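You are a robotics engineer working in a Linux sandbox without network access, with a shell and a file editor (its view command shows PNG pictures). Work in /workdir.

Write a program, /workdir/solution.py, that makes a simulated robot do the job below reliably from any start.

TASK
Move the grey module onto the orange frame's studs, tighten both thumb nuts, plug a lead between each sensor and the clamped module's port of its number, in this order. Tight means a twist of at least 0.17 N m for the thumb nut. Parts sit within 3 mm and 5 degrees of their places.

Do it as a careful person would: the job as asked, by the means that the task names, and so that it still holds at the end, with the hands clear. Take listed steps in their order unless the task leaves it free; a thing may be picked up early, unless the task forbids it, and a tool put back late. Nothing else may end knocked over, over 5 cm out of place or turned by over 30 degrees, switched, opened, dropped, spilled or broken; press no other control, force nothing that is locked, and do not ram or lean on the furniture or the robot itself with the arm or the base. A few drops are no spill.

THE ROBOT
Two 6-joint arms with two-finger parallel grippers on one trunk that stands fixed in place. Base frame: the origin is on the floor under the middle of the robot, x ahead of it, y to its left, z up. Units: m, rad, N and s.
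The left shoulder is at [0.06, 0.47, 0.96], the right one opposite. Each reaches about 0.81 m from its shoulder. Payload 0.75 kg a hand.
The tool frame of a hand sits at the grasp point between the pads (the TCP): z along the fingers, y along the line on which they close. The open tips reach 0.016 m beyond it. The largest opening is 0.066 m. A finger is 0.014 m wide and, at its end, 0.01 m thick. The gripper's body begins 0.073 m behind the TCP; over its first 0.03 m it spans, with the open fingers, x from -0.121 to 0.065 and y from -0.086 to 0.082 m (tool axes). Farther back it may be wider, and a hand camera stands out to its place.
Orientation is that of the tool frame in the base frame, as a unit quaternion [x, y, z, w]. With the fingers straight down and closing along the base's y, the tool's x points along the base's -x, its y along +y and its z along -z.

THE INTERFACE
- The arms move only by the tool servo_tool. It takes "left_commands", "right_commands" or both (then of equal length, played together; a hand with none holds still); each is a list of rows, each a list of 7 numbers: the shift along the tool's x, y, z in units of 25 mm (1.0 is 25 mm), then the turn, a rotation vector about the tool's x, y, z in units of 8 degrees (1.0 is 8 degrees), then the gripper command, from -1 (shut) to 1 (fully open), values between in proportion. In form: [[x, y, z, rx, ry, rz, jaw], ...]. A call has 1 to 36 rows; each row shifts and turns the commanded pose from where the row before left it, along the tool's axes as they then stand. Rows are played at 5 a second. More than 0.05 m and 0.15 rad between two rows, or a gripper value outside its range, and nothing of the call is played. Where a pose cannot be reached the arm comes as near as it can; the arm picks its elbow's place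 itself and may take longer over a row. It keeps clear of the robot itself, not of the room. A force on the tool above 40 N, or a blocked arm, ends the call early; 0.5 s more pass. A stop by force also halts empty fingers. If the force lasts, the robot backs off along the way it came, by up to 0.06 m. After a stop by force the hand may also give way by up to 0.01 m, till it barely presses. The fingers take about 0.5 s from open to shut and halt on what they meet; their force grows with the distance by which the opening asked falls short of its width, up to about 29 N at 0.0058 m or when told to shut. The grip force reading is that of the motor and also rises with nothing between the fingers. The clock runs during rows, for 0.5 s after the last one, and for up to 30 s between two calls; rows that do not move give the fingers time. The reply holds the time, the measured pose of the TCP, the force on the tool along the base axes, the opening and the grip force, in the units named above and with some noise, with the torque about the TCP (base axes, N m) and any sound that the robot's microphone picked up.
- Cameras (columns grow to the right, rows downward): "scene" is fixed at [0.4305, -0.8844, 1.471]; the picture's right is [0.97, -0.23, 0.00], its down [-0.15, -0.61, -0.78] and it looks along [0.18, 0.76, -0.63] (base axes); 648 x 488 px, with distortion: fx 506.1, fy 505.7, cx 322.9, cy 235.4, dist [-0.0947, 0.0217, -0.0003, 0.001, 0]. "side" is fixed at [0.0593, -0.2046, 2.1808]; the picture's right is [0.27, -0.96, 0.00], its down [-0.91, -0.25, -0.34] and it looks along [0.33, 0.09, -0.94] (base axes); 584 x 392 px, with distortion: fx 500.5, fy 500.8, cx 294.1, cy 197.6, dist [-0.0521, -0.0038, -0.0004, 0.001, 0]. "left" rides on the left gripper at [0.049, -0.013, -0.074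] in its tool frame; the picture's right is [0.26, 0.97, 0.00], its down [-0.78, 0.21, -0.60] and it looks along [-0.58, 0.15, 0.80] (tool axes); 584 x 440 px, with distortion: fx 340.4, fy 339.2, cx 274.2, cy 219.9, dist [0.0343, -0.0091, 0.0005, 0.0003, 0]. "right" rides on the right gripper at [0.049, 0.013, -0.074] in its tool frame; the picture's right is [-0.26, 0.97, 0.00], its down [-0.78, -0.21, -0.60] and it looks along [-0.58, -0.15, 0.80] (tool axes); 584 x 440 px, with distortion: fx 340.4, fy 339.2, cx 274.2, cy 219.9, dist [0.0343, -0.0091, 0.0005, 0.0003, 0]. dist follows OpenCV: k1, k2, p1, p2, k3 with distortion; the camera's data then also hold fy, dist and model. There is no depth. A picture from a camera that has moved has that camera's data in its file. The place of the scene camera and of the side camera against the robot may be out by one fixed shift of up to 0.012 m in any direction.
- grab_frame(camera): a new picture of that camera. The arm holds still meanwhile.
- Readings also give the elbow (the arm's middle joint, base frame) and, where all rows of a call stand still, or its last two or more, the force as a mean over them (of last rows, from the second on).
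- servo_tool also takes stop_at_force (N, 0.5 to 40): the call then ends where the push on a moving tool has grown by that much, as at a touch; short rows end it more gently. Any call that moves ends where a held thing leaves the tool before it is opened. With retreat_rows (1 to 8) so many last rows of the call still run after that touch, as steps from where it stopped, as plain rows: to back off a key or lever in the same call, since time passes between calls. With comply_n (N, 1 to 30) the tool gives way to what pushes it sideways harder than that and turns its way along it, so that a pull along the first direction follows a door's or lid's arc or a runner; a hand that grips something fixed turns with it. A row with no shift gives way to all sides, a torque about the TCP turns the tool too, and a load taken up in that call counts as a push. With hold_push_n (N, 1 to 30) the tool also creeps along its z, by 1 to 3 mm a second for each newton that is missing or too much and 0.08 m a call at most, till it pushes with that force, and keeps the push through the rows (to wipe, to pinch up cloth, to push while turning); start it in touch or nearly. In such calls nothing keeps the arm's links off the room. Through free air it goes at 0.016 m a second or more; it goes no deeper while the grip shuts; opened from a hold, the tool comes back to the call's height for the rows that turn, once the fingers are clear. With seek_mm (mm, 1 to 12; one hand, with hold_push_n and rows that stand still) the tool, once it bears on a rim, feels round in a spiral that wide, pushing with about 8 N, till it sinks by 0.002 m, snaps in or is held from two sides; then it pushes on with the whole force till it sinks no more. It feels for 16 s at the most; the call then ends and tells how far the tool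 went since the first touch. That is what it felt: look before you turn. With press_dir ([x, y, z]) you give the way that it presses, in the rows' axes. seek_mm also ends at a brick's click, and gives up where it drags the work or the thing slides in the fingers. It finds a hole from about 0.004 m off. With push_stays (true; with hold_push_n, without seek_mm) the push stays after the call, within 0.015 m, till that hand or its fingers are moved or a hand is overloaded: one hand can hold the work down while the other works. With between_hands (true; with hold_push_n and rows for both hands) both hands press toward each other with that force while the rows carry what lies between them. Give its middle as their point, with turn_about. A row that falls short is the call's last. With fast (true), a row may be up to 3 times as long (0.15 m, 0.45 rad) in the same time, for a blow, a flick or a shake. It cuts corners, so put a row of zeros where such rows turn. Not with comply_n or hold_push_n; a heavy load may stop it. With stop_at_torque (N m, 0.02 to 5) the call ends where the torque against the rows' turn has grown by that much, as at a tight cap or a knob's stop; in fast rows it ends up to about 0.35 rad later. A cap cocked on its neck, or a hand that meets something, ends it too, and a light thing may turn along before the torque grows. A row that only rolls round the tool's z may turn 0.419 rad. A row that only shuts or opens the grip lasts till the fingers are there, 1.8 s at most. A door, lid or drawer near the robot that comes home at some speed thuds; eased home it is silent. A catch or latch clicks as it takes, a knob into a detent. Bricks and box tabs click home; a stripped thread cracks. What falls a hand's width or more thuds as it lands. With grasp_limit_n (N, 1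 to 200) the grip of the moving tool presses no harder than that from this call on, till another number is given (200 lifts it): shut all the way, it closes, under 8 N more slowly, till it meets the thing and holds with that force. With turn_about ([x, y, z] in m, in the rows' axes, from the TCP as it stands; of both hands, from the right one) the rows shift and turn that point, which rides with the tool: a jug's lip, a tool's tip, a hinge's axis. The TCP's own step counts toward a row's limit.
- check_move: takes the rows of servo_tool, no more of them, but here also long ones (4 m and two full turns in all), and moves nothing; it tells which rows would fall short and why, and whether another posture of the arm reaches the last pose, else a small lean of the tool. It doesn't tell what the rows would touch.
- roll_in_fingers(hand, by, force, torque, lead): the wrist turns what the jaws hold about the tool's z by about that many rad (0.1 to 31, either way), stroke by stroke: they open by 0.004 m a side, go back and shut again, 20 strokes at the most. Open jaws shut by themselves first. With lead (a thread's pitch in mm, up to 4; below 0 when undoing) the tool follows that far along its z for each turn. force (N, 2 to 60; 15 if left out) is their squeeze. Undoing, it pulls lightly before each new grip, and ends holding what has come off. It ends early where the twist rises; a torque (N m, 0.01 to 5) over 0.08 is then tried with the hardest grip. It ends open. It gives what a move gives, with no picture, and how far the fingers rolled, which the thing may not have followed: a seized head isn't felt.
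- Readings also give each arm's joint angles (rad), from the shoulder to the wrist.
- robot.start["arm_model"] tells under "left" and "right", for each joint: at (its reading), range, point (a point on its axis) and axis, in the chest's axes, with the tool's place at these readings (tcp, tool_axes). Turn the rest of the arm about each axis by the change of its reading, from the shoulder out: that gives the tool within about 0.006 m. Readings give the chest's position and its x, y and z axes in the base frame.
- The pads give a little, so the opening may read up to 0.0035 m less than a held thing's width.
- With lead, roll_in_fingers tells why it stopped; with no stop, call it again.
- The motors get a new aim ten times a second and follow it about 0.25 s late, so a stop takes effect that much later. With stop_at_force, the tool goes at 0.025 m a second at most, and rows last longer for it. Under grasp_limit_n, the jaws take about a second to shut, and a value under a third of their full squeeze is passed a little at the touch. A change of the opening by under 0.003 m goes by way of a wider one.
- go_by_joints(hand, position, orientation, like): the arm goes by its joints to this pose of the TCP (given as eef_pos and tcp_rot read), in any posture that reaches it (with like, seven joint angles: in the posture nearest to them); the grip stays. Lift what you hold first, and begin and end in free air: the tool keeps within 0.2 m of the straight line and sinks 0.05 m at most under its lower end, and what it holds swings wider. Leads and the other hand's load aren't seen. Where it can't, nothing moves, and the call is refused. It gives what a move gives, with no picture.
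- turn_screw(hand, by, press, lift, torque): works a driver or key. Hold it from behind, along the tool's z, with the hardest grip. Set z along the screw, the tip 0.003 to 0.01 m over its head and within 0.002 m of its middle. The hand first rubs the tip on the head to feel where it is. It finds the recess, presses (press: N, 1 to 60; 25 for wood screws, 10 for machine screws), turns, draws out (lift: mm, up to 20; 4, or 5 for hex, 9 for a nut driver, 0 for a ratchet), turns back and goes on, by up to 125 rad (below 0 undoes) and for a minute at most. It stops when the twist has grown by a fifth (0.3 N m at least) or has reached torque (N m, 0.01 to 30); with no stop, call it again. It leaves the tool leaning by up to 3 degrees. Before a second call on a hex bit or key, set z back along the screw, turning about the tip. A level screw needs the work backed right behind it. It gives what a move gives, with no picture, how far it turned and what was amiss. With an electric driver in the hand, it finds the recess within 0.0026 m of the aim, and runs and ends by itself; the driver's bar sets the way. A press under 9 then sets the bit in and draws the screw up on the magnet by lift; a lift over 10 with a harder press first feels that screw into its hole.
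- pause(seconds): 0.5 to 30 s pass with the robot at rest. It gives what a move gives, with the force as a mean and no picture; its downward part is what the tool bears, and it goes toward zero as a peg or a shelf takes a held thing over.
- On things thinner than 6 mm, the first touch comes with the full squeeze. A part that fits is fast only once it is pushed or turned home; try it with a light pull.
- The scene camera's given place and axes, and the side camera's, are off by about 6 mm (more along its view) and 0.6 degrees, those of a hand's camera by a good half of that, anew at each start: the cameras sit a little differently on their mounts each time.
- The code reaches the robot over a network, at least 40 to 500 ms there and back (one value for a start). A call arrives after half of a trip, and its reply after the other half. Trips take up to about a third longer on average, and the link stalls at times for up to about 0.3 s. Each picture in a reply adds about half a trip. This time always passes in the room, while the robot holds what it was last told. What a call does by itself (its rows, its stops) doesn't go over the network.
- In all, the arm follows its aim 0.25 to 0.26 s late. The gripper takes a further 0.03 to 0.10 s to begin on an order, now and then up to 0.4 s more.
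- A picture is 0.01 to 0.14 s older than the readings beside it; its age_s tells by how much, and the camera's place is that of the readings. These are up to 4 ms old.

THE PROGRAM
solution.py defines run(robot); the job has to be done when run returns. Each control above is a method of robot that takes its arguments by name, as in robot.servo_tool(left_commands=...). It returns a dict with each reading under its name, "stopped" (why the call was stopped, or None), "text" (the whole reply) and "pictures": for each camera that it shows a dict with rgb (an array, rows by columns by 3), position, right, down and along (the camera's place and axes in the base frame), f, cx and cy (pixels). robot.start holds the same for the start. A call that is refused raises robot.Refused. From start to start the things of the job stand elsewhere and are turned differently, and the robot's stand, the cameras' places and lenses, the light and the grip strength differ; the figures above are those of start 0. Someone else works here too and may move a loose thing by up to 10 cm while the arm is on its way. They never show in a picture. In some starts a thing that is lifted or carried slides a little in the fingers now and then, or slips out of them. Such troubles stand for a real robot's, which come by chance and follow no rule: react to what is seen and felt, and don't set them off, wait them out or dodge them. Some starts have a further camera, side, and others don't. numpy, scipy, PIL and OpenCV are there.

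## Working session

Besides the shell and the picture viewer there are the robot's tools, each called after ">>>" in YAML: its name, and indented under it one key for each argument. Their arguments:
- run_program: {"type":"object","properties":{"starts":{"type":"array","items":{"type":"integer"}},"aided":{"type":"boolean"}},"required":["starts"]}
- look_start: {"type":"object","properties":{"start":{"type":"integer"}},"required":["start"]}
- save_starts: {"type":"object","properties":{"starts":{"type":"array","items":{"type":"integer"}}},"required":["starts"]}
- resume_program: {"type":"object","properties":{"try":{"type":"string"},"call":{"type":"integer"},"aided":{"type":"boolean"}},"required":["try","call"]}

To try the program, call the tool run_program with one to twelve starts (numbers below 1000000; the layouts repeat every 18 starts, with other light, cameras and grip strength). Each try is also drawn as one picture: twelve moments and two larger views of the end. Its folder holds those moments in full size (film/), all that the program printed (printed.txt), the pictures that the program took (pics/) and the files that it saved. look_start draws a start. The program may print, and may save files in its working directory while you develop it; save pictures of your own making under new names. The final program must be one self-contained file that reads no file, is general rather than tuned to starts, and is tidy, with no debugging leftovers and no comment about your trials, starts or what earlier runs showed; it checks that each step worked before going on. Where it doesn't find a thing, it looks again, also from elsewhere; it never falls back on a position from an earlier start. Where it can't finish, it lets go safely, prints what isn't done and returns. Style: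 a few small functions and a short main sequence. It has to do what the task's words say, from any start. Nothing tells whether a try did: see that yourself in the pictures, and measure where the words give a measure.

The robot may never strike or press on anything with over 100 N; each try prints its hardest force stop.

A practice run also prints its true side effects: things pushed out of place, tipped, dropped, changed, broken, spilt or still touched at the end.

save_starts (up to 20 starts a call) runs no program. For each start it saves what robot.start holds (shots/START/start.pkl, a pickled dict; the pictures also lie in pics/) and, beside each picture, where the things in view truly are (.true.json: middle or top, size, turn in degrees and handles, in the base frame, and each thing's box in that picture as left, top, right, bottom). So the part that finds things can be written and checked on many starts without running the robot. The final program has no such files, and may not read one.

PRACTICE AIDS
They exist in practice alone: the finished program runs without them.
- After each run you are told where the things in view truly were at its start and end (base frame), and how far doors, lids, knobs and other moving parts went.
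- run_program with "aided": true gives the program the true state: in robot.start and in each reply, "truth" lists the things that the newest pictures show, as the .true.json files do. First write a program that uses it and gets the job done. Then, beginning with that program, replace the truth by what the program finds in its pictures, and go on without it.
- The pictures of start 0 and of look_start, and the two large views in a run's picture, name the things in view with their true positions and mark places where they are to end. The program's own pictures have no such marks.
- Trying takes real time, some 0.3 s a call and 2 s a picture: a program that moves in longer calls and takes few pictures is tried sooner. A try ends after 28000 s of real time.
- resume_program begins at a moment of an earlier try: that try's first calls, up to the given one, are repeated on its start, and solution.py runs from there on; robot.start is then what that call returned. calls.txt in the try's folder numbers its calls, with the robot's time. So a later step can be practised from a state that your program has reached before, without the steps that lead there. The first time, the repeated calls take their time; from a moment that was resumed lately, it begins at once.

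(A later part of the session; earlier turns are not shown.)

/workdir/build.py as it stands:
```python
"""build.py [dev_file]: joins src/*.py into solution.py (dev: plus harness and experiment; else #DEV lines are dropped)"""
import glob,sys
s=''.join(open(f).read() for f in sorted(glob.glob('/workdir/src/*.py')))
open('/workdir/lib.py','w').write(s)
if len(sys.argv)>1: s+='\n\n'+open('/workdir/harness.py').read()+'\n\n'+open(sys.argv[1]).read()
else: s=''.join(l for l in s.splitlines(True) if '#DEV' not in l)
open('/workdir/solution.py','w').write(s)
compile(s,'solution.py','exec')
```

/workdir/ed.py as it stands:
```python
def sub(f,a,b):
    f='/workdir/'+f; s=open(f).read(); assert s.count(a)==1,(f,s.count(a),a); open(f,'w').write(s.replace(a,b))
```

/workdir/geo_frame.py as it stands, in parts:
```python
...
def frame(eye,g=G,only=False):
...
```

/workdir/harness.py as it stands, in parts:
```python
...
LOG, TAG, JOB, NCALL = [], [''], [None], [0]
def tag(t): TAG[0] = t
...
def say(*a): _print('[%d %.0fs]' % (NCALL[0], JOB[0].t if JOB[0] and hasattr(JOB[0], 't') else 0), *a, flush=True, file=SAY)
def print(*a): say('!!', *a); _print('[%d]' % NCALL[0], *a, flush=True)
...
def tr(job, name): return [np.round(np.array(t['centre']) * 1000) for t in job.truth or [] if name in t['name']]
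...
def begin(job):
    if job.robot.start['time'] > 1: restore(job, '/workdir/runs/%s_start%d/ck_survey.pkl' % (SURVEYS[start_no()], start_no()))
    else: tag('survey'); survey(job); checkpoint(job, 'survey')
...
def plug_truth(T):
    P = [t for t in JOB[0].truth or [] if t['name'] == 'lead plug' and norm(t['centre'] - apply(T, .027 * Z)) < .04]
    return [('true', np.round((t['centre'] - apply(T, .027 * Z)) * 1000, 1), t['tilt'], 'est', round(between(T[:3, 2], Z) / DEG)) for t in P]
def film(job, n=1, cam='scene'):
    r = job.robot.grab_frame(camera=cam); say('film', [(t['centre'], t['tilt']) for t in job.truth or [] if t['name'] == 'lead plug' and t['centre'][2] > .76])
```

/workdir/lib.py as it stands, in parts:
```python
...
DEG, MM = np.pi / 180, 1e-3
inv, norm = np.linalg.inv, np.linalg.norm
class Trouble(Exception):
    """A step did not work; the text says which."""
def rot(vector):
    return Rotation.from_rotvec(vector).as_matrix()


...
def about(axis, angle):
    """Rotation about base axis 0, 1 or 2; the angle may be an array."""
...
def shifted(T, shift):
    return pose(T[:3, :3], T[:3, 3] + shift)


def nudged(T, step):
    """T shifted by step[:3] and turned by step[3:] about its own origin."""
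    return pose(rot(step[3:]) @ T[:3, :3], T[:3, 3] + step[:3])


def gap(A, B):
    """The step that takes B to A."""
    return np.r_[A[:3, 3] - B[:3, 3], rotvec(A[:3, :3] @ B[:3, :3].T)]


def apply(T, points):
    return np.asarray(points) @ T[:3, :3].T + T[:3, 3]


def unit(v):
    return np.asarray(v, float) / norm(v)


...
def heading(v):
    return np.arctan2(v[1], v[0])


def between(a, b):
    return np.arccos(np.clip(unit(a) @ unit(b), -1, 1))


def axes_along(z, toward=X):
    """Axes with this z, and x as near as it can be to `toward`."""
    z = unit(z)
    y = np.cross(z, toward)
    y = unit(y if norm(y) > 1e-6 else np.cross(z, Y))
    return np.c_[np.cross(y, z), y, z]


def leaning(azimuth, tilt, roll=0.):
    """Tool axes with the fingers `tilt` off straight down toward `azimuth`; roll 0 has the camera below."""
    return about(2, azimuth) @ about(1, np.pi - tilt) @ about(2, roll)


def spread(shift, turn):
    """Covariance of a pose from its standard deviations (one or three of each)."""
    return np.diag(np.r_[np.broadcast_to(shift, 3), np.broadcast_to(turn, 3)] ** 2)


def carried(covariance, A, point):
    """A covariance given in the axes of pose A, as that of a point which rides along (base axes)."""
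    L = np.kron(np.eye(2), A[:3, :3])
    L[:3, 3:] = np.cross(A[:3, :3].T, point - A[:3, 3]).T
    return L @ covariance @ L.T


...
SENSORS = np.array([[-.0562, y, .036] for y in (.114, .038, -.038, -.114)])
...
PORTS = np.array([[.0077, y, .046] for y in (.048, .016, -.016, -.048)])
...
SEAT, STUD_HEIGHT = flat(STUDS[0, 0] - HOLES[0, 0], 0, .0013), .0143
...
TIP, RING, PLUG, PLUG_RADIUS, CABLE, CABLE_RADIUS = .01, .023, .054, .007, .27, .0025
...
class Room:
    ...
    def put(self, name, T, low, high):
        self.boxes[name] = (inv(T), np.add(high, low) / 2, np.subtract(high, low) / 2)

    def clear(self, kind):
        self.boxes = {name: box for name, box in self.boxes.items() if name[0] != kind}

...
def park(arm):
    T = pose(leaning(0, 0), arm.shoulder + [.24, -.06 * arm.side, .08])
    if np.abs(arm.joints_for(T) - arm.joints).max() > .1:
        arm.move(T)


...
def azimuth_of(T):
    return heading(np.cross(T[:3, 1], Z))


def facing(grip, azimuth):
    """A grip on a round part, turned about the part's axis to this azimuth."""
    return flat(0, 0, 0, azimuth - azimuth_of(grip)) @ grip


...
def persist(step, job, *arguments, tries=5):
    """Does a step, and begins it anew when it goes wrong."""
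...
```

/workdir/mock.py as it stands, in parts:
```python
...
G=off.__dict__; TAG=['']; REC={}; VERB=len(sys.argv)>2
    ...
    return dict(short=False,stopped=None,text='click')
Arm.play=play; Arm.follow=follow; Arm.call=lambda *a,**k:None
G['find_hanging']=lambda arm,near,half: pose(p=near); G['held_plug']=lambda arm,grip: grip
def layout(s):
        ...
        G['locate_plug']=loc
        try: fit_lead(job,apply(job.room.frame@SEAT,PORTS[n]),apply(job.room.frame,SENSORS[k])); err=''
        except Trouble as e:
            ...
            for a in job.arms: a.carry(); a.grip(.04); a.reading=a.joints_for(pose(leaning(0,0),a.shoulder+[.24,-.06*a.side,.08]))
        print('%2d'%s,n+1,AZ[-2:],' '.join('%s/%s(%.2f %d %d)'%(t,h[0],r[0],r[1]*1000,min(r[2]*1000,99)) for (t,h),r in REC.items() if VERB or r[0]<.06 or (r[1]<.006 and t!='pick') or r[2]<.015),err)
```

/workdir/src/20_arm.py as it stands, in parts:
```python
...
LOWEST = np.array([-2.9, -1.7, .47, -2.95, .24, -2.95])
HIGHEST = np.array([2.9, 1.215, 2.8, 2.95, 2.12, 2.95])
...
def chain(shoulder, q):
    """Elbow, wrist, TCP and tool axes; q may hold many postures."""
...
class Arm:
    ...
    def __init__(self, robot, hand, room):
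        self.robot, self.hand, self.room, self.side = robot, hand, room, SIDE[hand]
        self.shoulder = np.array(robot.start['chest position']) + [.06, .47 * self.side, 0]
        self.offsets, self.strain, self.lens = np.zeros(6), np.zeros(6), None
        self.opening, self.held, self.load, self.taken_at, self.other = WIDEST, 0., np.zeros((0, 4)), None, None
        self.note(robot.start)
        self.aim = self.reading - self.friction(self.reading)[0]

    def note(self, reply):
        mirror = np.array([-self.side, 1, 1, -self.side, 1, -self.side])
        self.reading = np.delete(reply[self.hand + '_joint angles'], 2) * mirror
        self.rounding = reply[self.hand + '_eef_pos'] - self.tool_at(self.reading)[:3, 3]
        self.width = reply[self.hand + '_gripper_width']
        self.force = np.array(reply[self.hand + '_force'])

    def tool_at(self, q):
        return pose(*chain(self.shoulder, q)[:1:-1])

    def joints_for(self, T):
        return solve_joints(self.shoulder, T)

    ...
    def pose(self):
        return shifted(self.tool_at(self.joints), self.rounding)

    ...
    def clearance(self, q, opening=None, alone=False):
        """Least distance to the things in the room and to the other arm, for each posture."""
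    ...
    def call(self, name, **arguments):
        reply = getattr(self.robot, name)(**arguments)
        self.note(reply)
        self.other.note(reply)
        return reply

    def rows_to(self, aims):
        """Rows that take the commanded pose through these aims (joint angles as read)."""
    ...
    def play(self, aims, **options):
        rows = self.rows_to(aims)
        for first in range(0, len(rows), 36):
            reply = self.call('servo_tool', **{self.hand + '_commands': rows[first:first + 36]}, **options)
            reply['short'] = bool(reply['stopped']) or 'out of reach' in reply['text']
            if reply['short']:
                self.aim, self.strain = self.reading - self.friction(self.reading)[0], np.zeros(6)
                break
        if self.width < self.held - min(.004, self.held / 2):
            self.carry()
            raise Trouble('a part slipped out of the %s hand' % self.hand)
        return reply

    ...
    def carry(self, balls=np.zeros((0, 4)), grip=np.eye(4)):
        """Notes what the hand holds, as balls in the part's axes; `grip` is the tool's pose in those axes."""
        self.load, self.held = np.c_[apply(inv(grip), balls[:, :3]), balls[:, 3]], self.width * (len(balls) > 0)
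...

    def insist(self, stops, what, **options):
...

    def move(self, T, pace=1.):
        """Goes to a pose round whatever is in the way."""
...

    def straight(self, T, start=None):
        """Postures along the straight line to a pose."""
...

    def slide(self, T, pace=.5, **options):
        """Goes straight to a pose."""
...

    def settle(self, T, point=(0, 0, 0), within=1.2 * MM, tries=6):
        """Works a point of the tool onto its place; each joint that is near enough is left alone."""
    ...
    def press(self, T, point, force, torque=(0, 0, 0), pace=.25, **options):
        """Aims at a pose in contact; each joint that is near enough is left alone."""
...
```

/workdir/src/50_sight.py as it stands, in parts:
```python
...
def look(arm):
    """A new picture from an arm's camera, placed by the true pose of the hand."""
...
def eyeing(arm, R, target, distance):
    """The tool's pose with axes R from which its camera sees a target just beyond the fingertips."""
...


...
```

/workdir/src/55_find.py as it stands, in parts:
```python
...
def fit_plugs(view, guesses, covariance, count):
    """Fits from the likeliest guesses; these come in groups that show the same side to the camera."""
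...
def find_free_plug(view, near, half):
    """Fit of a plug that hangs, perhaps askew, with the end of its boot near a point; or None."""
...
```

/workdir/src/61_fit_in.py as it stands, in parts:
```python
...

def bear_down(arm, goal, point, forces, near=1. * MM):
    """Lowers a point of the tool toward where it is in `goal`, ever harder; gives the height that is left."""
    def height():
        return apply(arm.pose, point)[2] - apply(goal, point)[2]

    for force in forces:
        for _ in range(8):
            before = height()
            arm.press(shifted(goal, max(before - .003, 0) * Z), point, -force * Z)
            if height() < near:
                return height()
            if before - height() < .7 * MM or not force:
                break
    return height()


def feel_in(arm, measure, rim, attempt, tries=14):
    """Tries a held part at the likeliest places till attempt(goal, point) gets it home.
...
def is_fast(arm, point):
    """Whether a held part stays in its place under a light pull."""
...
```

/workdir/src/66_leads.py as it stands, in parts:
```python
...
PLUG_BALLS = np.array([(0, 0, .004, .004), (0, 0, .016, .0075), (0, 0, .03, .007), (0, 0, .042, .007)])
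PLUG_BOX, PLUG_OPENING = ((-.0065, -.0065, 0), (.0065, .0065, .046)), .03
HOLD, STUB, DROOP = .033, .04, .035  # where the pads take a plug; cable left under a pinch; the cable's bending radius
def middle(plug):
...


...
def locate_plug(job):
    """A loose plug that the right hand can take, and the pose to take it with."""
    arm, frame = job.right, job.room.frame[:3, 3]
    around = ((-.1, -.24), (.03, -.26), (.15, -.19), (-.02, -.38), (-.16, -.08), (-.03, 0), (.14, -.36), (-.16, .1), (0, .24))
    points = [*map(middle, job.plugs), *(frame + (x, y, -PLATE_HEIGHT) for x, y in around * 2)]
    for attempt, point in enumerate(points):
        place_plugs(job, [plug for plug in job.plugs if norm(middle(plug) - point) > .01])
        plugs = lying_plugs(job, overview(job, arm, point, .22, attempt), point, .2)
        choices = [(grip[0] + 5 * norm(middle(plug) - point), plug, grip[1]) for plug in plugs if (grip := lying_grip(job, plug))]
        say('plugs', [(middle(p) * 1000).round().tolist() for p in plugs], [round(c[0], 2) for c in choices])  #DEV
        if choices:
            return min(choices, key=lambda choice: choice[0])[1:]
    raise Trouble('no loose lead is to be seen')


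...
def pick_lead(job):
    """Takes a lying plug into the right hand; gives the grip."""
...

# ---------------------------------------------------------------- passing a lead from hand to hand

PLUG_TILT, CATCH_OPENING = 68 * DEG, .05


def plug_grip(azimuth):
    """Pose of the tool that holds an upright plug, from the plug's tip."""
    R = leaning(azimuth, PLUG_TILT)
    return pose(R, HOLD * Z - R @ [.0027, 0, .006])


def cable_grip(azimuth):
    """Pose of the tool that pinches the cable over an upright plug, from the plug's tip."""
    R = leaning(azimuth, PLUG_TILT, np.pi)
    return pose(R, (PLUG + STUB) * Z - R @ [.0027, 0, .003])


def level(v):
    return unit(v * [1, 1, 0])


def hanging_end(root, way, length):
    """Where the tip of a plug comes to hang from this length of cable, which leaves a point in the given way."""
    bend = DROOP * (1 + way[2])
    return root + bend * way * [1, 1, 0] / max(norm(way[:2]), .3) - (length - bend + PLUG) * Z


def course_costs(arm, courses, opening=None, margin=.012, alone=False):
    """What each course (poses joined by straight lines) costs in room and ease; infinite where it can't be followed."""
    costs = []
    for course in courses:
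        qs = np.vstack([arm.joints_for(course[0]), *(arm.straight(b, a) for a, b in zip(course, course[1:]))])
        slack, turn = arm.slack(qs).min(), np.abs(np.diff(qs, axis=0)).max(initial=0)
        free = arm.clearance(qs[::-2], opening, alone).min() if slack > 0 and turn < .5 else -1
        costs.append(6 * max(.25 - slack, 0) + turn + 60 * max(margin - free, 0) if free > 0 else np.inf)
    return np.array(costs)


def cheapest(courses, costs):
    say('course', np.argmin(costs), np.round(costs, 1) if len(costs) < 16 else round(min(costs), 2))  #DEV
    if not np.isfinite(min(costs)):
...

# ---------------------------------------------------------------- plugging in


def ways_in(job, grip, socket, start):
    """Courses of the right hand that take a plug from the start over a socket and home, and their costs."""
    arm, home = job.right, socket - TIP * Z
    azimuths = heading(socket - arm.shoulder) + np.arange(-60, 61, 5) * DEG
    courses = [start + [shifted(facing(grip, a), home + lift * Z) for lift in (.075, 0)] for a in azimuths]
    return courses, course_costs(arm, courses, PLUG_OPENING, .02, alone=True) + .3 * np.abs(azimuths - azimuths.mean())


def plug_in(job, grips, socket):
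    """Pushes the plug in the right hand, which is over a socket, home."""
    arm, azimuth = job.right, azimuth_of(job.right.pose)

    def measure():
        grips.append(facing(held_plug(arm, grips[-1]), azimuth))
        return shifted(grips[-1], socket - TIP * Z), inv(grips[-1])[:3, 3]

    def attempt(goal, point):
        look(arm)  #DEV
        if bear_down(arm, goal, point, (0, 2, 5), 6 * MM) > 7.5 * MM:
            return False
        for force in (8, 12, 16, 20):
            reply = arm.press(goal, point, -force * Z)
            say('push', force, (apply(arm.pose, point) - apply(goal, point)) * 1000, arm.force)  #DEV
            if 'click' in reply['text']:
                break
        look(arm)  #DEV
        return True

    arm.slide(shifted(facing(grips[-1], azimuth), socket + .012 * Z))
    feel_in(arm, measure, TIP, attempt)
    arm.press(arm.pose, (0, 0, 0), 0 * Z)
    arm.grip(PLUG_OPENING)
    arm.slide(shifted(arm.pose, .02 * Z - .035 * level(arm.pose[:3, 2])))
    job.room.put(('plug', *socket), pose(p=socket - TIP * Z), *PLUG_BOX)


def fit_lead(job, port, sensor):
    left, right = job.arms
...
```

View /workdir/v/a.png

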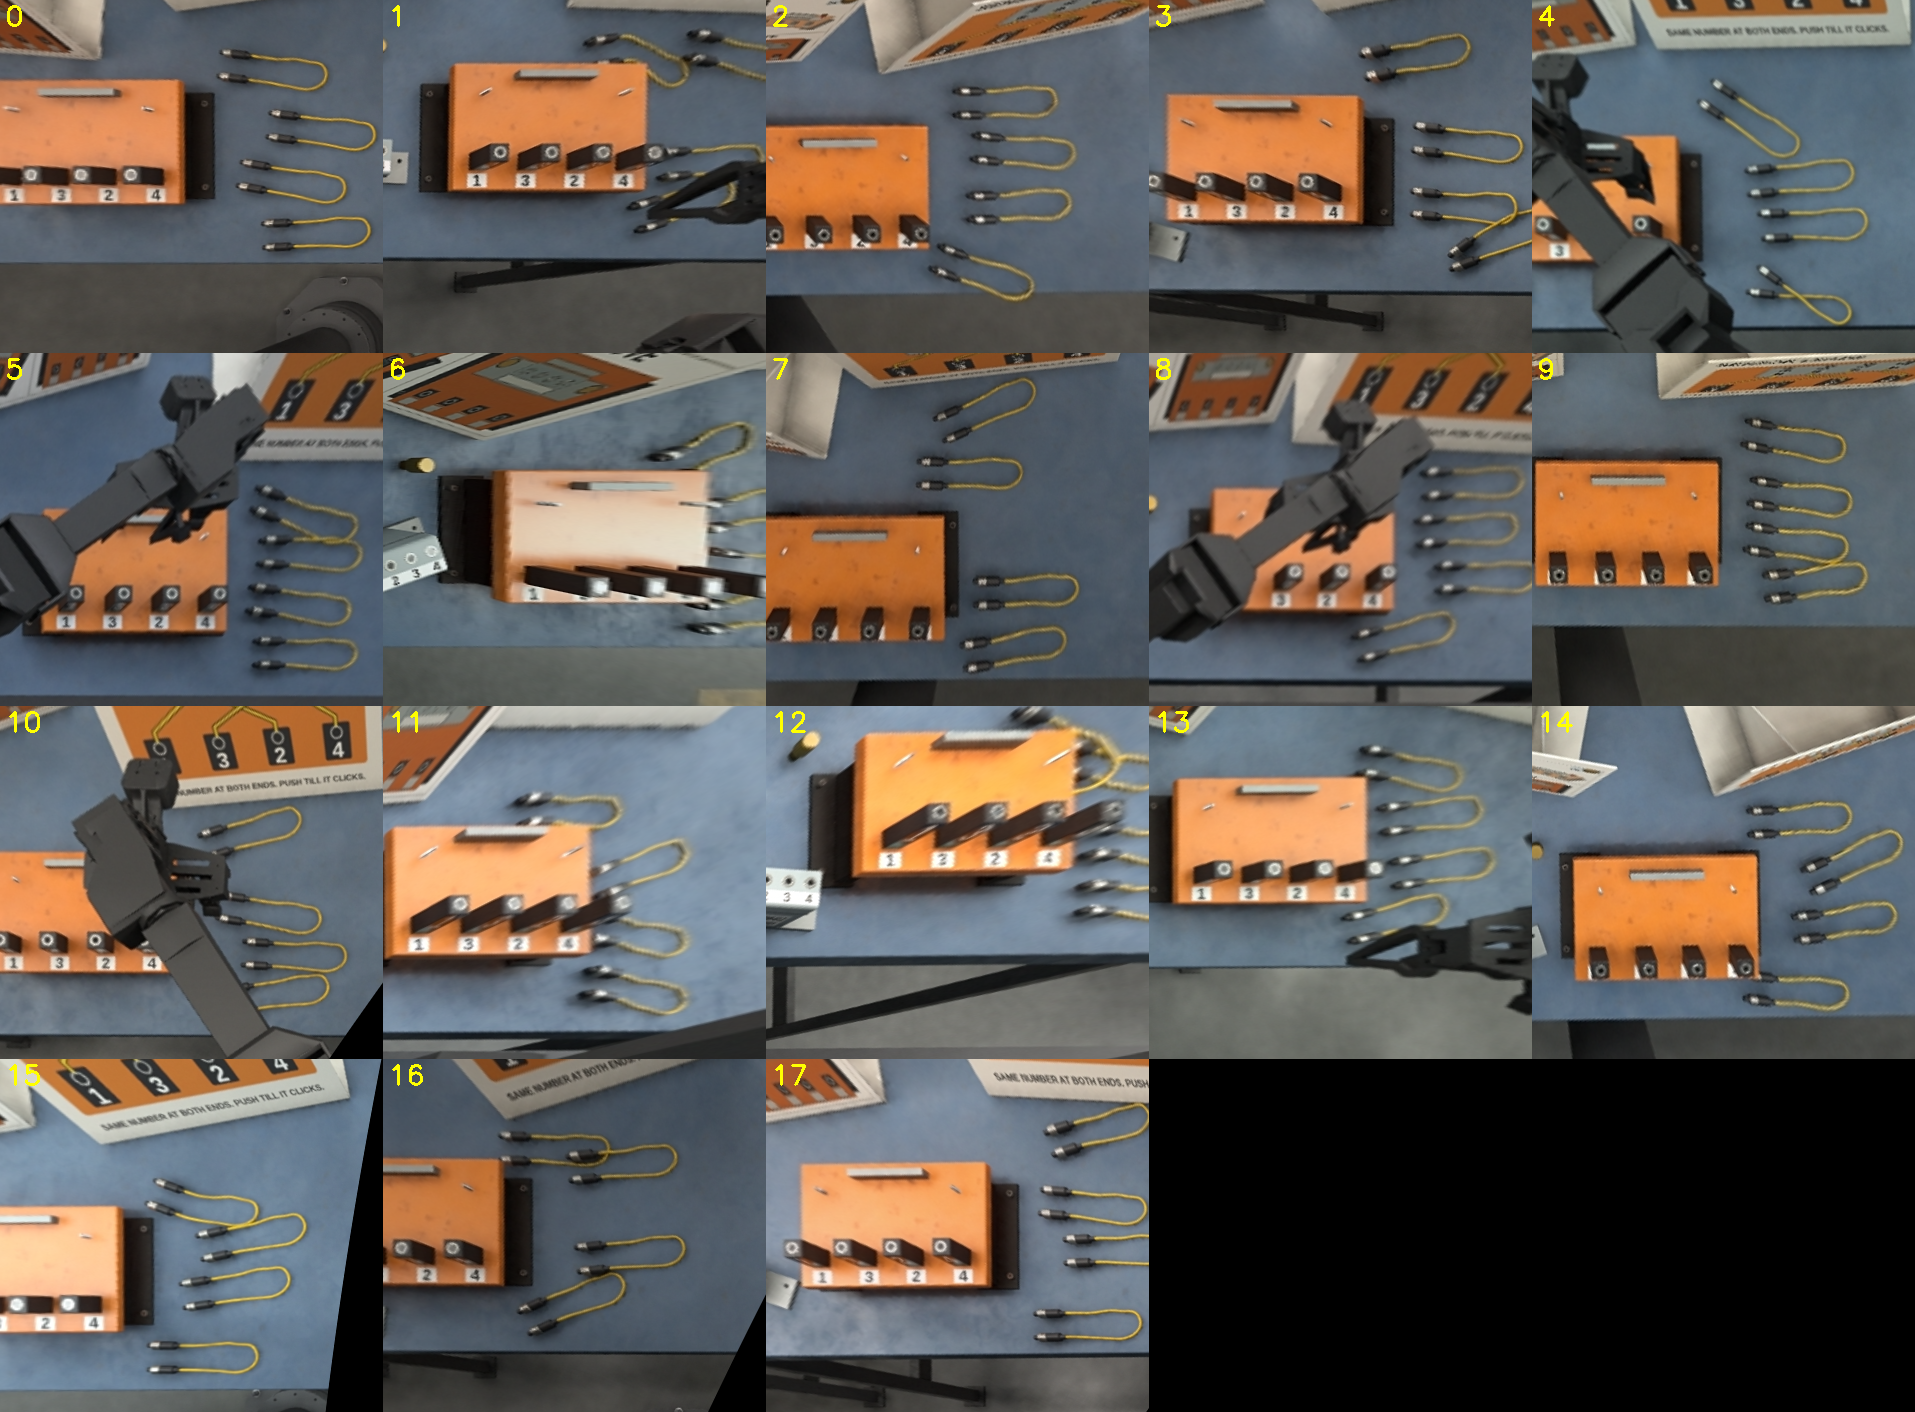

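```bash
cd /workdir; cp src/66_leads.py v/66_leads_v1.py; python3 - <<'E'
from ed import sub
s=open('src/66_leads.py').read()
open('src/66_leads.py','w').write(s[:s.index('\n\n# ---------------------------------------------------------------- passing a lead')])
sub('src/20_arm.py','''        if self.width < self.held - min(.004, self.held / 2):
            self.carry()
            raise Trouble('a part slipped out of the %s hand' % self.hand)
''','''        for arm in (self, self.other):
            if arm.width < arm.held - min(.004, arm.held / 2):
                arm.carry()
                raise Trouble('a part slipped out of the %s hand' % arm.hand)
''')
sub('src/20_arm.py','''        self.other.note(reply)
        return reply
''','''        self.other.note(reply)
        self.snaps += 'snap' in reply['text']
        return reply
''')
sub('src/20_arm.py',"self.offsets, self.strain, self.lens = np.zeros(6), np.zeros(6), None","self.offsets, self.strain, self.lens, self.snaps = np.zeros(6), np.zeros(6), None, 0")
sub('src/61_fit_in.py','''def bear_down(arm, goal, point, forces, near=1. * MM):
    """Lowers a point of the tool toward where it is in `goal`, ever harder; gives the height that is left."""
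    def height():
        return apply(arm.pose, point)[2] - apply(goal, point)[2]

    for force in forces:
        for _ in range(8):
            before = height()
            arm.press(shifted(goal, max(before - .003, 0) * Z), point, -force * Z)
            if height() < near:
                return height()
            if before - height() < .7 * MM or not force:
                break
''','''def bear_down(arm, goal, point, forces, near=1. * MM, step=3 * MM, up=Z):
    """Lowers a point of the tool toward where it is in `goal`, ever harder; gives the height that is left."""
    def height():
        return (apply(arm.pose, point) - apply(goal, point)) @ up

    for force in forces:
        for _ in range(12):
            before = height()
            arm.press(shifted(goal, max(before - step, 0) * up), point, -force * up)
            if step > 3 * MM: say('draw', round(height() * 1000, 1), arm.force, arm.other.force)  #DEV
            if height() < near:
                return height()
            if before - height() < step / 4 or not force:
                break
''')
open('src/67_pass.py','w').write('''

# ---------------------------------------------------------------- passing a lead from hand to hand

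PLUG_TILT, CATCH_OPENING, RISE = 68 * DEG, .05, .13


def plug_grip(azimuth):
    """Pose of the tool that holds an upright plug, from the plug's tip."""
    R = leaning(azimuth, PLUG_TILT)
    return pose(R, HOLD * Z - R @ [.0027, 0, .006])


def cable_grip(azimuth):
    """Pose of the tool that pinches the cable over an upright plug, from the plug's tip."""
    R = leaning(azimuth, PLUG_TILT, np.pi)
    return pose(R, (PLUG + STUB) * Z - R @ [.0027, 0, .003])


def level(v):
    return unit(v * [1, 1, 0])


def along(arm, grip, length):
    """The point so far from the tip of the plug that a hand holds, or that hangs under its pinch."""
    return apply(arm.pose @ inv(grip), length * Z)


def path_cost(arm, qs, opening=None, margin=.012, alone=False):
    """What a row of postures costs in room and ease; infinite if it can't be followed."""
    slack, turn = arm.slack(qs).min(), np.abs(np.diff(qs, axis=0)).max(initial=0)
    free = arm.clearance(qs[::-2], opening, alone).min() if slack > 0 and turn < .5 else -1
    return 6 * max(.25 - slack, 0) + turn + 60 * max(margin - free, 0) if free > 0 else np.inf


def course_costs(arm, courses, *options):
    """The costs of courses, each of poses joined by straight lines."""
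    return np.array([path_cost(arm, np.vstack([arm.joints_for(course[0]), *map(arm.straight, course[1:], course)]), *options)
                     for course in courses])


def onward_costs(arm, courses, sequels, costs, most):
    """For each course, the least cost of a sequel that begins near the posture in which it ends."""
    ends, starts = (np.array([arm.joints_for(course[k]) for course in some]) for some, k in ((courses, -1), (sequels, 0)))
    change = (np.abs(ends[:, None] - starts) * [1, 1, 1, 1, 1, .5]).max(2)
    return np.where(change < most, costs + .5 * change, np.inf).min(1)


def cheapest(choices, costs):
    say('course', np.argmin(costs), np.round(costs, 1) if len(costs) < 16 else round(min(costs), 2))  #DEV
    if not np.isfinite(min(costs)):
        raise Trouble('no posture suits the lead')
    return choices[np.argmin(costs)]


def passing_spot(job):
    """A place in front of the sensors where both hands reach the tip of a hanging plug."""
    x, y, z = job.room.frame[:3, 3]
    return np.array([min(x - .1, .42), np.clip(y, -.04, .02), z + .18])


def hanging_end(root, way, length):
    """Where the tip of a plug comes to hang from this length of cable, which leaves a point in the given way."""
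    bend = DROOP * (1 + way[2])
    return root + bend * way * [1, 1, 0] / max(norm(way[:2]), .3) - (length - bend + PLUG) * Z


def taut_courses(arm, grip, root):
    """Courses that draw the cable of a held plug straight down from a point, the plug in line, and their costs.

    Each begins with the cable slack, and the plug farther out to the side."""
    courses, costs = [], []
    for turn, lean in itertools.product(np.arange(-60, 61, 12) * DEG, np.array([14, 26, 38]) * DEG):
        axes = about(2, heading(root - arm.shoulder) + turn) @ about(1, lean)
        R = axes @ axes_along(grip[2, :3], Z).T
        boot = pose(R, root - R @ apply(inv(grip), PLUG * Z))
        courses.append([shifted(boot, -.13 * level(axes[:, 2]) - (RISE - .015) * Z),
                        *(shifted(boot, (STUB - CABLE + slack) * axes[:, 2]) for slack in (.04, -.02))])
        costs.append(2 * lean + .2 * abs(turn))
    return courses, course_costs(arm, courses, None, .02, True) + costs


def hold_up(job, grip):
    """Lifts a lead by the plug in the right hand till the other one hangs at the passing spot."""
    arm, tip, courses, costs = job.right, passing_spot(job), [], []
    for turn, tilt, roll in itertools.product((0, 20, -20, 40, -40), (60, 75), (0, 45, -45, 90, -90, 135, -135, 180)):
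        R = leaning(heading(tip - arm.shoulder) + turn * DEG, tilt * DEG, roll * DEG)
        root, way = R @ apply(inv(grip), PLUG * Z), R @ grip[2, :3]
        high = pose(R, tip - hanging_end(root, way, CABLE))
        courses.append([high, shifted(high, -.06 * Z - .05 * level(R[:, 2]))])
        costs.append(2 * max(way[2], 0) - level(R[:, 2]) @ way + .005 * abs(turn))
    costs += course_costs(arm, courses) + onward_costs(arm, courses, *taut_courses(arm, grip, tip + (PLUG + STUB + RISE) * Z), 1.5)
    high = arm.joints_for(cheapest(courses, costs)[0])
    lifted = np.clip(arm.joints_for(shifted(arm.pose, .25 * Z)), LOWEST + arm.offsets + .15, HIGHEST + arm.offsets - .02)
    arm.insist([*arm.straight(arm.tool_at(lifted)), np.r_[lifted[0], high[1:]], high], 'with a lead', pace=.5)


def turn_down(job, grip, pinch):
    """The right hand brings its plug down beside the left one, tip first; then the left one rises."""
    left, right = job.arms
    root = along(left, pinch, PLUG + STUB)
    right.slide(shifted(right.pose, -.06 * Z - .05 * level(right.pose[:3, 2])))
    courses, costs = taut_courses(right, grip, root + RISE * Z)
    paths = [np.linspace(right.joints, right.joints_for(course[0]), 16) for course in courses]
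    for k, qs in enumerate(paths):
        span = norm(chain(right.shoulder, qs)[2] - root, axis=1)
        costs[k] += path_cost(right, qs, None, .03) + 50 * max(span.max() - max(span[0], .18), 0)
    right.insist(cheapest(paths, costs)[-1:], 'with a lead', pace=.6)
    left.slide(shifted(left.pose, RISE * Z))


def let_hang(job, grip, pinch):
    """The right hand draws the kinks out of the cable over its plug, and lets go; gives where the tip comes to hang."""
    left, right = job.arms
    root = along(left, pinch, PLUG + STUB)
    courses, costs = taut_courses(right, grip, root)
    courses = [[right.pose, *course[1:]] for course in courses]
    _, slack, taut = cheapest(courses, costs + course_costs(right, courses) + [norm(gap(c[0], c[1])) for c in courses])
    way = unit(slack[:3, 3] - taut[:3, 3])
    right.slide(slack)
    bear_down(right, taut, apply(inv(grip), PLUG * Z), (2,), step=.006, up=way)
    length = norm(along(right, grip, PLUG) - root)
    say('taut', round(length * 1000), 'lean', round(between(way, Z) / DEG), 'alpha', round(between(grip[2, :3], -Z) / DEG), grip[2, 0].round(1)); film(job)  #DEV
    right.press(right.pose, (0, 0, 0), 0 * Z)
    right.grip(CATCH_OPENING)
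    right.slide(shifted(right.pose, -.05 * right.pose[:3, 2]))
    return root - .025 * level(way) - (length + PLUG) * Z


def find_hanging(arm, plug, half):
    """Pose of a plug that hangs near a guessed one, once it has stopped swinging."""
    misses = 0
    for _ in range(8):
        fit, before = find_free_plug(look(arm), apply(plug, PLUG * Z), half), plug
        say('hanging', arm.hand, fit and (int(fit.support), round(fit.share, 2), (middle(fit.T) - middle(plug)) * 1000, fit.T[:3, 2], plug_truth(fit.T)))  #DEV
        plug, misses = (fit.T, misses) if fit else (plug, misses + 1)
        if fit and norm(middle(plug) - middle(before)) < .007:
            return plug
        if misses == 2:
            break
        arm.call('pause', seconds=1.3)
    raise Trouble('the %s camera does not see the plug hang still' % arm.hand)


def approach(arm, grip, tip):
    """Two poses from which to look at a hanging plug, and that of the grip on it."""
    return [eyeing(arm, grip[:3, :3], tip + .04 * Z, distance) for distance in (.19, .135)] + [shifted(grip, tip)]


def catch(arm, course, tip, length):
    """Shuts a hand on a hanging lead, so far from its plug's tip, along a course laid out for that tip; gives the grip."""
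    arm.grip(CATCH_OPENING)
    arm.room.put(('hanging',), pose(p=tip), (-.01, -.01, 0), (.01, .01, .12))
    try:
        arm.move(course[0])
    finally:
        arm.room.clear('hanging')
    plug = find_hanging(arm, pose(p=tip), .06)
    arm.slide(shifted(course[1], middle(plug) - tip - HOLD * Z))
    plug = find_hanging(arm, plug, .025)
    point = apply(plug, min(length, PLUG) * Z) + max(length - PLUG, 0) * unit(plug[:3, 2] + Z)
    grip, across = shifted(course[2], -tip - length * Z), course[2][:3, 1]
    lean = across * (np.cross(Z, plug[:3, 2]) @ across) * (length < PLUG)
    poses = [pose(rot(share * lean), point) @ grip for share in (1, .7, .4, 0)]
    courses = [[arm.pose, shifted(T, -.04 * level(T[:3, 2])), T] for T in poses]
    _, before, T = cheapest(courses, course_costs(arm, courses, CATCH_OPENING, .004) + 8 * norm(lean) * np.arange(4))
    arm.slide(before)
    arm.slide(T)
    arm.settle(T, within=2 * MM, tries=3)
    look(arm)  #DEV
    arm.grip(0., grasp_limit_n=200)
    say('caught', arm.hand, arm.width)  #DEV
    return inv(pose(axes_along(Z + np.cross(lean, Z)), point) @ pose(p=-length * Z)) @ arm.pose


def escort_spots(sensor):
    """Where the tip of the second plug dangles while the first goes into a sensor, and where it is then taken."""
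    return sensor + (-.06, .1, .085), sensor + (-.11, .03, .085)


def pinch_cable(job, sensor):
    """The left hand takes the cable just over the plug that hangs at the passing spot; gives the grip."""
    arm, tip = job.left, passing_spot(job)
    grips = [cable_grip(heading(tip - arm.shoulder) + turn * DEG) for turn in range(-50, 51, 10)]
    courses = [approach(arm, G, tip) + [shifted(G, spot) for spot in (tip + RISE * Z, *escort_spots(sensor))] for G in grips]
    costs = [2 * between(level(G[:3, 2]), -Y) for G in grips]
    grip = catch(arm, cheapest(courses, course_costs(arm, courses, CATCH_OPENING, .012, True) + costs), tip, PLUG + STUB)
    if not .0012 < arm.width < .007:
        raise Trouble('the left hand missed the cable')
    arm.carry(np.array([[0, 0, PLUG + STUB, CABLE_RADIUS]]), grip)
    return grip


def take_hanging(job, tip, socket):
    """The right hand takes the plug that hangs from the left one, in a posture that suits the socket; gives the grip."""
    arm = job.right
    courses = [approach(arm, plug_grip(heading(tip - arm.shoulder) + turn * DEG), tip) for turn in range(-60, 61, 10)]
    costs = course_costs(arm, courses, CATCH_OPENING) + onward_costs(arm, courses, *ways_in(job, plug_grip(0), socket, []), 1)
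    costs += [.3 * between(level(course[-1][:3, 2]), -level(job.left.pose[:3, 2])) for course in courses]
    grip = catch(arm, cheapest(courses, costs), tip, HOLD)
    if abs(arm.width - 2 * PLUG_RADIUS) > .003:
        raise Trouble('the right hand missed the hanging plug')
    grip = held_plug(arm, grip)
    arm.carry(PLUG_BALLS, grip)
    return grip


def held_plug(arm, grip):
    """The grip on a plug as the hand's own camera shows it."""
    held = inv(grip)
    axes, centre = axes_along(held[:3, 2] * [1, 0, 1], Y), middle(held) * [1, 0, 1]
    shifts = np.array([pose(p=(0, y, z - HOLD)) for y in np.arange(-6, 7) * 1.5 * MM for z in np.arange(-6, 7) * 1.5 * MM])
    guesses = [arm.pose @ pose(about(1, pitch) @ axes, centre) @ shifts for pitch in np.arange(-40, 41, 5) * DEG]
    covariance = carried(spread([.004, .0007, .004], [.015, .15, .015]), arm.pose, apply(arm.pose, held[:3, 3]))
    fit = max(fit_plugs(look(arm), guesses, covariance, 8), key=lambda fit: fit.support)
    say('held plug', (middle(inv(arm.pose) @ fit.T) - centre) * 1000, 'alpha', round(between(fit.T[:3, 2], -arm.pose[:3, 2]) / DEG), int(fit.support), round(fit.share, 2), arm.width, plug_truth(fit.T))  #DEV
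    if fit.share < .5:
        raise Trouble('the right camera does not make out the plug in its hand')
    return inv(fit.T) @ arm.pose
''')
open('src/68_plug.py','w').write('''

# ---------------------------------------------------------------- plugging in


def ways_in(job, grip, socket, start, lift=.075):
    """Courses of the right hand that take a plug from the start over a socket and home, and their costs."""
    arm, home = job.right, socket - TIP * Z
    azimuths = heading(socket - arm.shoulder) + np.arange(-60, 61, 5) * DEG
    courses = [start + [shifted(facing(grip, a), home + height * Z) for height in (lift, 0)] for a in azimuths]
    return courses, course_costs(arm, courses, PLUG_OPENING, .02, True) + .3 * np.abs(azimuths - azimuths.mean())


def plug_in(job, grip, socket):
    """Pushes the plug in the right hand, which is over a socket, home till it snaps in."""
    arm, azimuth, grips = job.right, azimuth_of(job.right.pose), [grip]

    def measure():
        grips.append(facing(held_plug(arm, grips[-1]), azimuth))
        return shifted(grips[-1], socket - TIP * Z), inv(grips[-1])[:3, 3]

    def attempt(goal, point):
        look(arm)  #DEV
        snaps = arm.snaps
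        if bear_down(arm, goal, point, (0, 2, 5), 6 * MM) > 7.5 * MM:
            return False
        for force in (8, 11, 15, 20):
            arm.press(goal, point, -force * Z)
            say('push', force, (apply(arm.pose, point) - apply(goal, point)) * 1000, arm.force)  #DEV
            if arm.snaps > snaps:
                return True
        return norm(apply(arm.pose, point) - apply(goal, point)) < 2.5 * MM and is_fast(arm, point)

    arm.slide(shifted(facing(grip, azimuth), socket + .012 * Z))
    feel_in(arm, measure, TIP, attempt, 8)
    job.room.put(('plug', *socket), pose(p=socket - TIP * Z), *PLUG_BOX)
    arm.press(arm.pose, (0, 0, 0), 0 * Z)
    arm.grip(PLUG_OPENING)
    arm.slide(shifted(arm.pose, .02 * Z - .035 * level(arm.pose[:3, 2])))
    arm.slide(shifted(arm.pose, .07 * Z - .05 * level(arm.pose[:3, 2])))


def together(job, goals):
    """Takes both hands, with a lead between them, straight to their goals, by turns."""
    for share in (1 / 3, 1 / 2, 1):
        for arm, T in zip(job.arms, goals):
            arm.slide(nudged(arm.pose, gap(T, arm.pose) * share))


def fit_lead(job, sensor, port):
    left, right = job.arms
    tag('pick')  #DEV
    grip = pick_lead(job)
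    hold_up(job, grip)
    tag('pinch'); film(job)  #DEV
    pinch = pinch_cable(job, sensor)
    tag('swap')  #DEV
    turn_down(job, grip, pinch)
    film(job)  #DEV
    tip = let_hang(job, grip, pinch)
    tag('first')  #DEV
    grip = take_hanging(job, tip, sensor)
    beside, ready = (shifted(left.pose, spot - along(left, pinch, 0)) for spot in escort_spots(sensor))
    together(job, [beside, cheapest(*ways_in(job, grip, sensor, [right.pose]))[1]])
    tag('sensor'); film(job)  #DEV
    plug_in(job, grip, sensor)
    right.slide(shifted(right.pose, -.07 * Y))
    left.slide(ready)
    tag('second'); film(job)  #DEV
    grip = take_hanging(job, along(left, pinch, 0), port)
    left.grip(PLUG_OPENING)
    left.slide(shifted(left.pose, .03 * Z - .08 * level(left.pose[:3, 2])))
    park(left)
    high = shifted(right.pose, (port[2] + .12 - along(right, grip, 0)[2]) * Z)
    for T in cheapest(*ways_in(job, grip, port, [right.pose, high], .13))[1:3]:
        right.slide(T)
    tag('port'); film(job)  #DEV
    plug_in(job, grip, port)
    film(job)  #DEV
''')
sub('mock.py',"G['find_hanging']=lambda arm,near,half: pose(p=near)","G['find_hanging']=lambda arm,plug,half: plug")
sub('mock.py',"fit_lead(job,apply(job.room.frame@SEAT,PORTS[n]),apply(job.room.frame,SENSORS[k]))","fit_lead(job,apply(job.room.frame,SENSORS[k]),apply(job.room.frame@SEAT,PORTS[n]))")
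sub('mock.py',"Arm.play=play;","G['feel_in']=lambda arm,measure,rim,attempt,n: arm.slide(measure()[0])\nArm.play=play;")
sub('mock.py',"t!='pick') or","t!='pick') or")
E
cat t8.py; time python3 mock.py '[4,9,5]' 2>&1 | tail -20
```

```text
from off import *; from tools import load, truth
import time
FR={0:(.55,-.051),1:(.552,-.047),2:(.497,.042),3:(.506,-.103),4:(.45,0),5:(.40,-.051),6:(.498,-.1),7:(.448,-.006),8:(.445,-.098),9:(.549,0),10:(.45,0),11:(.45,.052),12:(.546,-.051),13:(.551,.003),14:(.445,-.056),15:(.445,.052),16:(.511,.031),17:(.499,-.105)}
class R: pass
def mk(s,d=(0,0,0)):
    r=R(); r.start=load(s); job=Job(r); job.room.set_frame(shifted(flat(*FR[s],.781),d)); job.room.depth=FR[s][0]+.12+d[0]; return job
if __name__=='__main__':
  for s,d in [(9,(0,0,0)),(9,(.012,0,0)),(9,(.009,0,-.009)),(13,(.012,0,0)),(13,(.009,0,-.009)),(0,(.012,0,0)),(0,(.008,.008,-.005)),(16,(.008,-.008,-.005)),(2,(.008,-.008,-.005)),(3,(.008,.008,-.005))]:
    job=mk(s,d); t=[t for t in truth(s) if 'module' in t['name']][0]; T=shifted(flat(*t['centre'][:2],.7413,np.radians(t['yaw']+90)),d); out=[]
    for k in range(3):
        try: arm,G,P,last=module_plan(job,T)
        except Trouble as e: out.append('FAIL'); break
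        out.append((arm.hand,'tilt',round(np.degrees(between(G[:3,2],-Z))),'camdown' if G[2,0]<0 else 'camup','y',round((G[1,3]+.008*G[1,2])*1000),'to',(inv(job.room.frame)@P)[:2,3].round(2).tolist(),'lean',round(between(P[:3,2],Z)/DEG),'slack',round(float(arm.slack(arm.joints_for(P@G))),2))); T=P
        if last: break
    print(s,d,*out)
 4 1 [35, 24] sensor/r(0.31 -3 76) port/r(0.30 -3 99) 
 4 2 [27, 93] sensor/r(0.30 -3 62) port/r(0.25 -2 99) 
 4 3 [21, 86] sensor/r(0.43 -3 53) port/r(0.36 -2 99) 
 4 4 [81, 84] sensor/r(0.30 -2 99) port/r(0.42 -2 99) 
 9 1 [73, 59] sensor/r(0.17 -3 99) port/r(0.08 -3 99) 
 9 2 [65, 62] sensor/r(0.28 -3 99) port/r(0.19 -3 99) 
 9 3 [19, 65] pick/r(0.05 2 99) sensor/r(0.31 -3 49) port/r(0.25 -3 99) 
 9 4 [59, 63] sensor/r(0.25 -3 99) port/r(0.30 -3 99) 
 5 1 [42, 25] sensor/r(0.29 -2 87) port/r(0.33 -3 99) 
 5 2 [18, 93] sensor/r(0.25 -3 47) port/r(0.45 -2 99) 
 5 3 [23, 86] sensor/r(0.43 -3 55) port/r(0.53 -2 99) 
 5 4 [92, 88] sensor/r(0.25 -1 99) port/r(0.55 -1 99) 
real	0m45.283s
user	0m43.679s
sys	0m0.564s
```

```bash
cd /workdir; cat > e14.py <<'E'
def experiment(job):
    begin(job); tag('module'); persist(mount_module, job)
    job.shift = apply(job.room.frame @ SEAT, .023 * Z) - tr(job, 'module')[0] / 1000; say('shift', job.shift * 1000)
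    for n, k in enumerate((0, 2, 1, 3)):
        port = apply(job.room.frame @ SEAT, PORTS[n])
        try: fit_lead(job, apply(job.room.frame, SENSORS[k]), port)
        except Trouble as e:
            print('lead', n + 1, TAG[0], e); film(job)
            for a in job.arms:
                a.grip(.04); a.slide(shifted(a.pose, .04 * Z - .04 * a.pose[:3, 2]))
            for a in job.arms: park(a)
    tag('unplug'); arm = job.right; job.room.boxes.pop(('plug', *port), None)
    _, T = cheapest(*ways_in(job, plug_grip(0), port, []))
    arm.grip(PLUG_OPENING); arm.move(shifted(T, .03 * Z - .05 * level(T[:3, 2]))); arm.slide(T); arm.settle(T); look(arm); arm.grip(0.)
    T = arm.pose
    for f in (3, 6, 9, 12, 16, 20):
        arm.press(shifted(T, .003 * Z), (0, 0, 0), f * Z); say('unplug', f, (arm.pose - T)[:3, 3] * 1000, arm.force, arm.width); film(job)
        if (arm.pose - T)[2, 3] > .008: break
E
python3 - <<'E'
from ed import sub
sub('src/66_leads.py',"grip[0] + 5 * norm(middle(plug) - point), plug","grip[0] + 5 * middle(plug)[0], plug")
E
(python3 mock.py '[0,1,2,3,6,7,8]' > v/m1.txt 2>&1 &) ; python3 mock.py '[10,11,12,13,14,15,16,17]' > v/m2.txt 2>&1; cat v/m1.txt v/m2.txt | sed -E 's/ ?(sensor|port)\/r\(0\.[1-9][0-9] -[0-4] [2-9][0-9]\)//g'; python3 build.py e14.py
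```

```text
 0 1 [76, 61] 
 0 2 [61, 64] 
 0 3 [21, 72] 
 0 4 [60, 79] 
 1 1 [26, 61] 
 1 2 [61, 64] 
 1 3 [61, 64]  FAIL pick no grip
 1 4 [60, 80] 
 2 1 [38, 29] 
 2 2 [66, 72] 
 2 3 [20, 75] pick/r(0.04 2 99) 
 2 4 [71, 83] 
 3 1 [71, 60] 
 3 2 [70, 88] 
 3 3 [21, 85] pick/r(0.04 2 99) 
 3 4 [68, 88] 
 6 1 [71, 60] 
 6 2 [71, 88] 
 6 3 [22, 86] 
 6 4 [73, 83] 
 7 1 [35, 24] 
 7 2 [27, 92] 
 7 3 [21, 85] 
 7 4 [21, 85]  FAIL pick no grip
 8 1 [36, 19] 
 8 2 [10, 92] 
 8 3 [21, 84] 
 8 4 [83, 87] 
10 1 [35, 24] 
10 2 [27, 93] 
10 3 [21, 86] 
10 4 [81, 84] 
11 1 [42, 32] 
11 2 [35, 76] 
11 3 [19, 84] 
11 4 [75, 87] 
12 1 [26, 16] 
12 2 [61, 69] 
12 3 [21, 77] 
12 4 [60, 80] 
13 1 [73, 59] port/r(0.08 -3 99) 
13 2 [65, 62] 
13 3 [19, 65] 
13 4 [59, 63] 
14 1 [38, 22] 
14 2 [18, 89] 
14 3 [19, 87] 
14 4 [82, 85] 
15 1 [42, 32] 
15 2 [35, 76] 
15 3 [19, 84] 
15 4 [76, 87] 
16 1 [37, 27] 
16 2 [69, 71] 
16 3 [23, 74] 
16 4 [23, 74]  FAIL pick no grip
17 1 [71, 60] 
17 2 [70, 93] 
17 3 [21, 85] 
17 4 [73, 88] 
```

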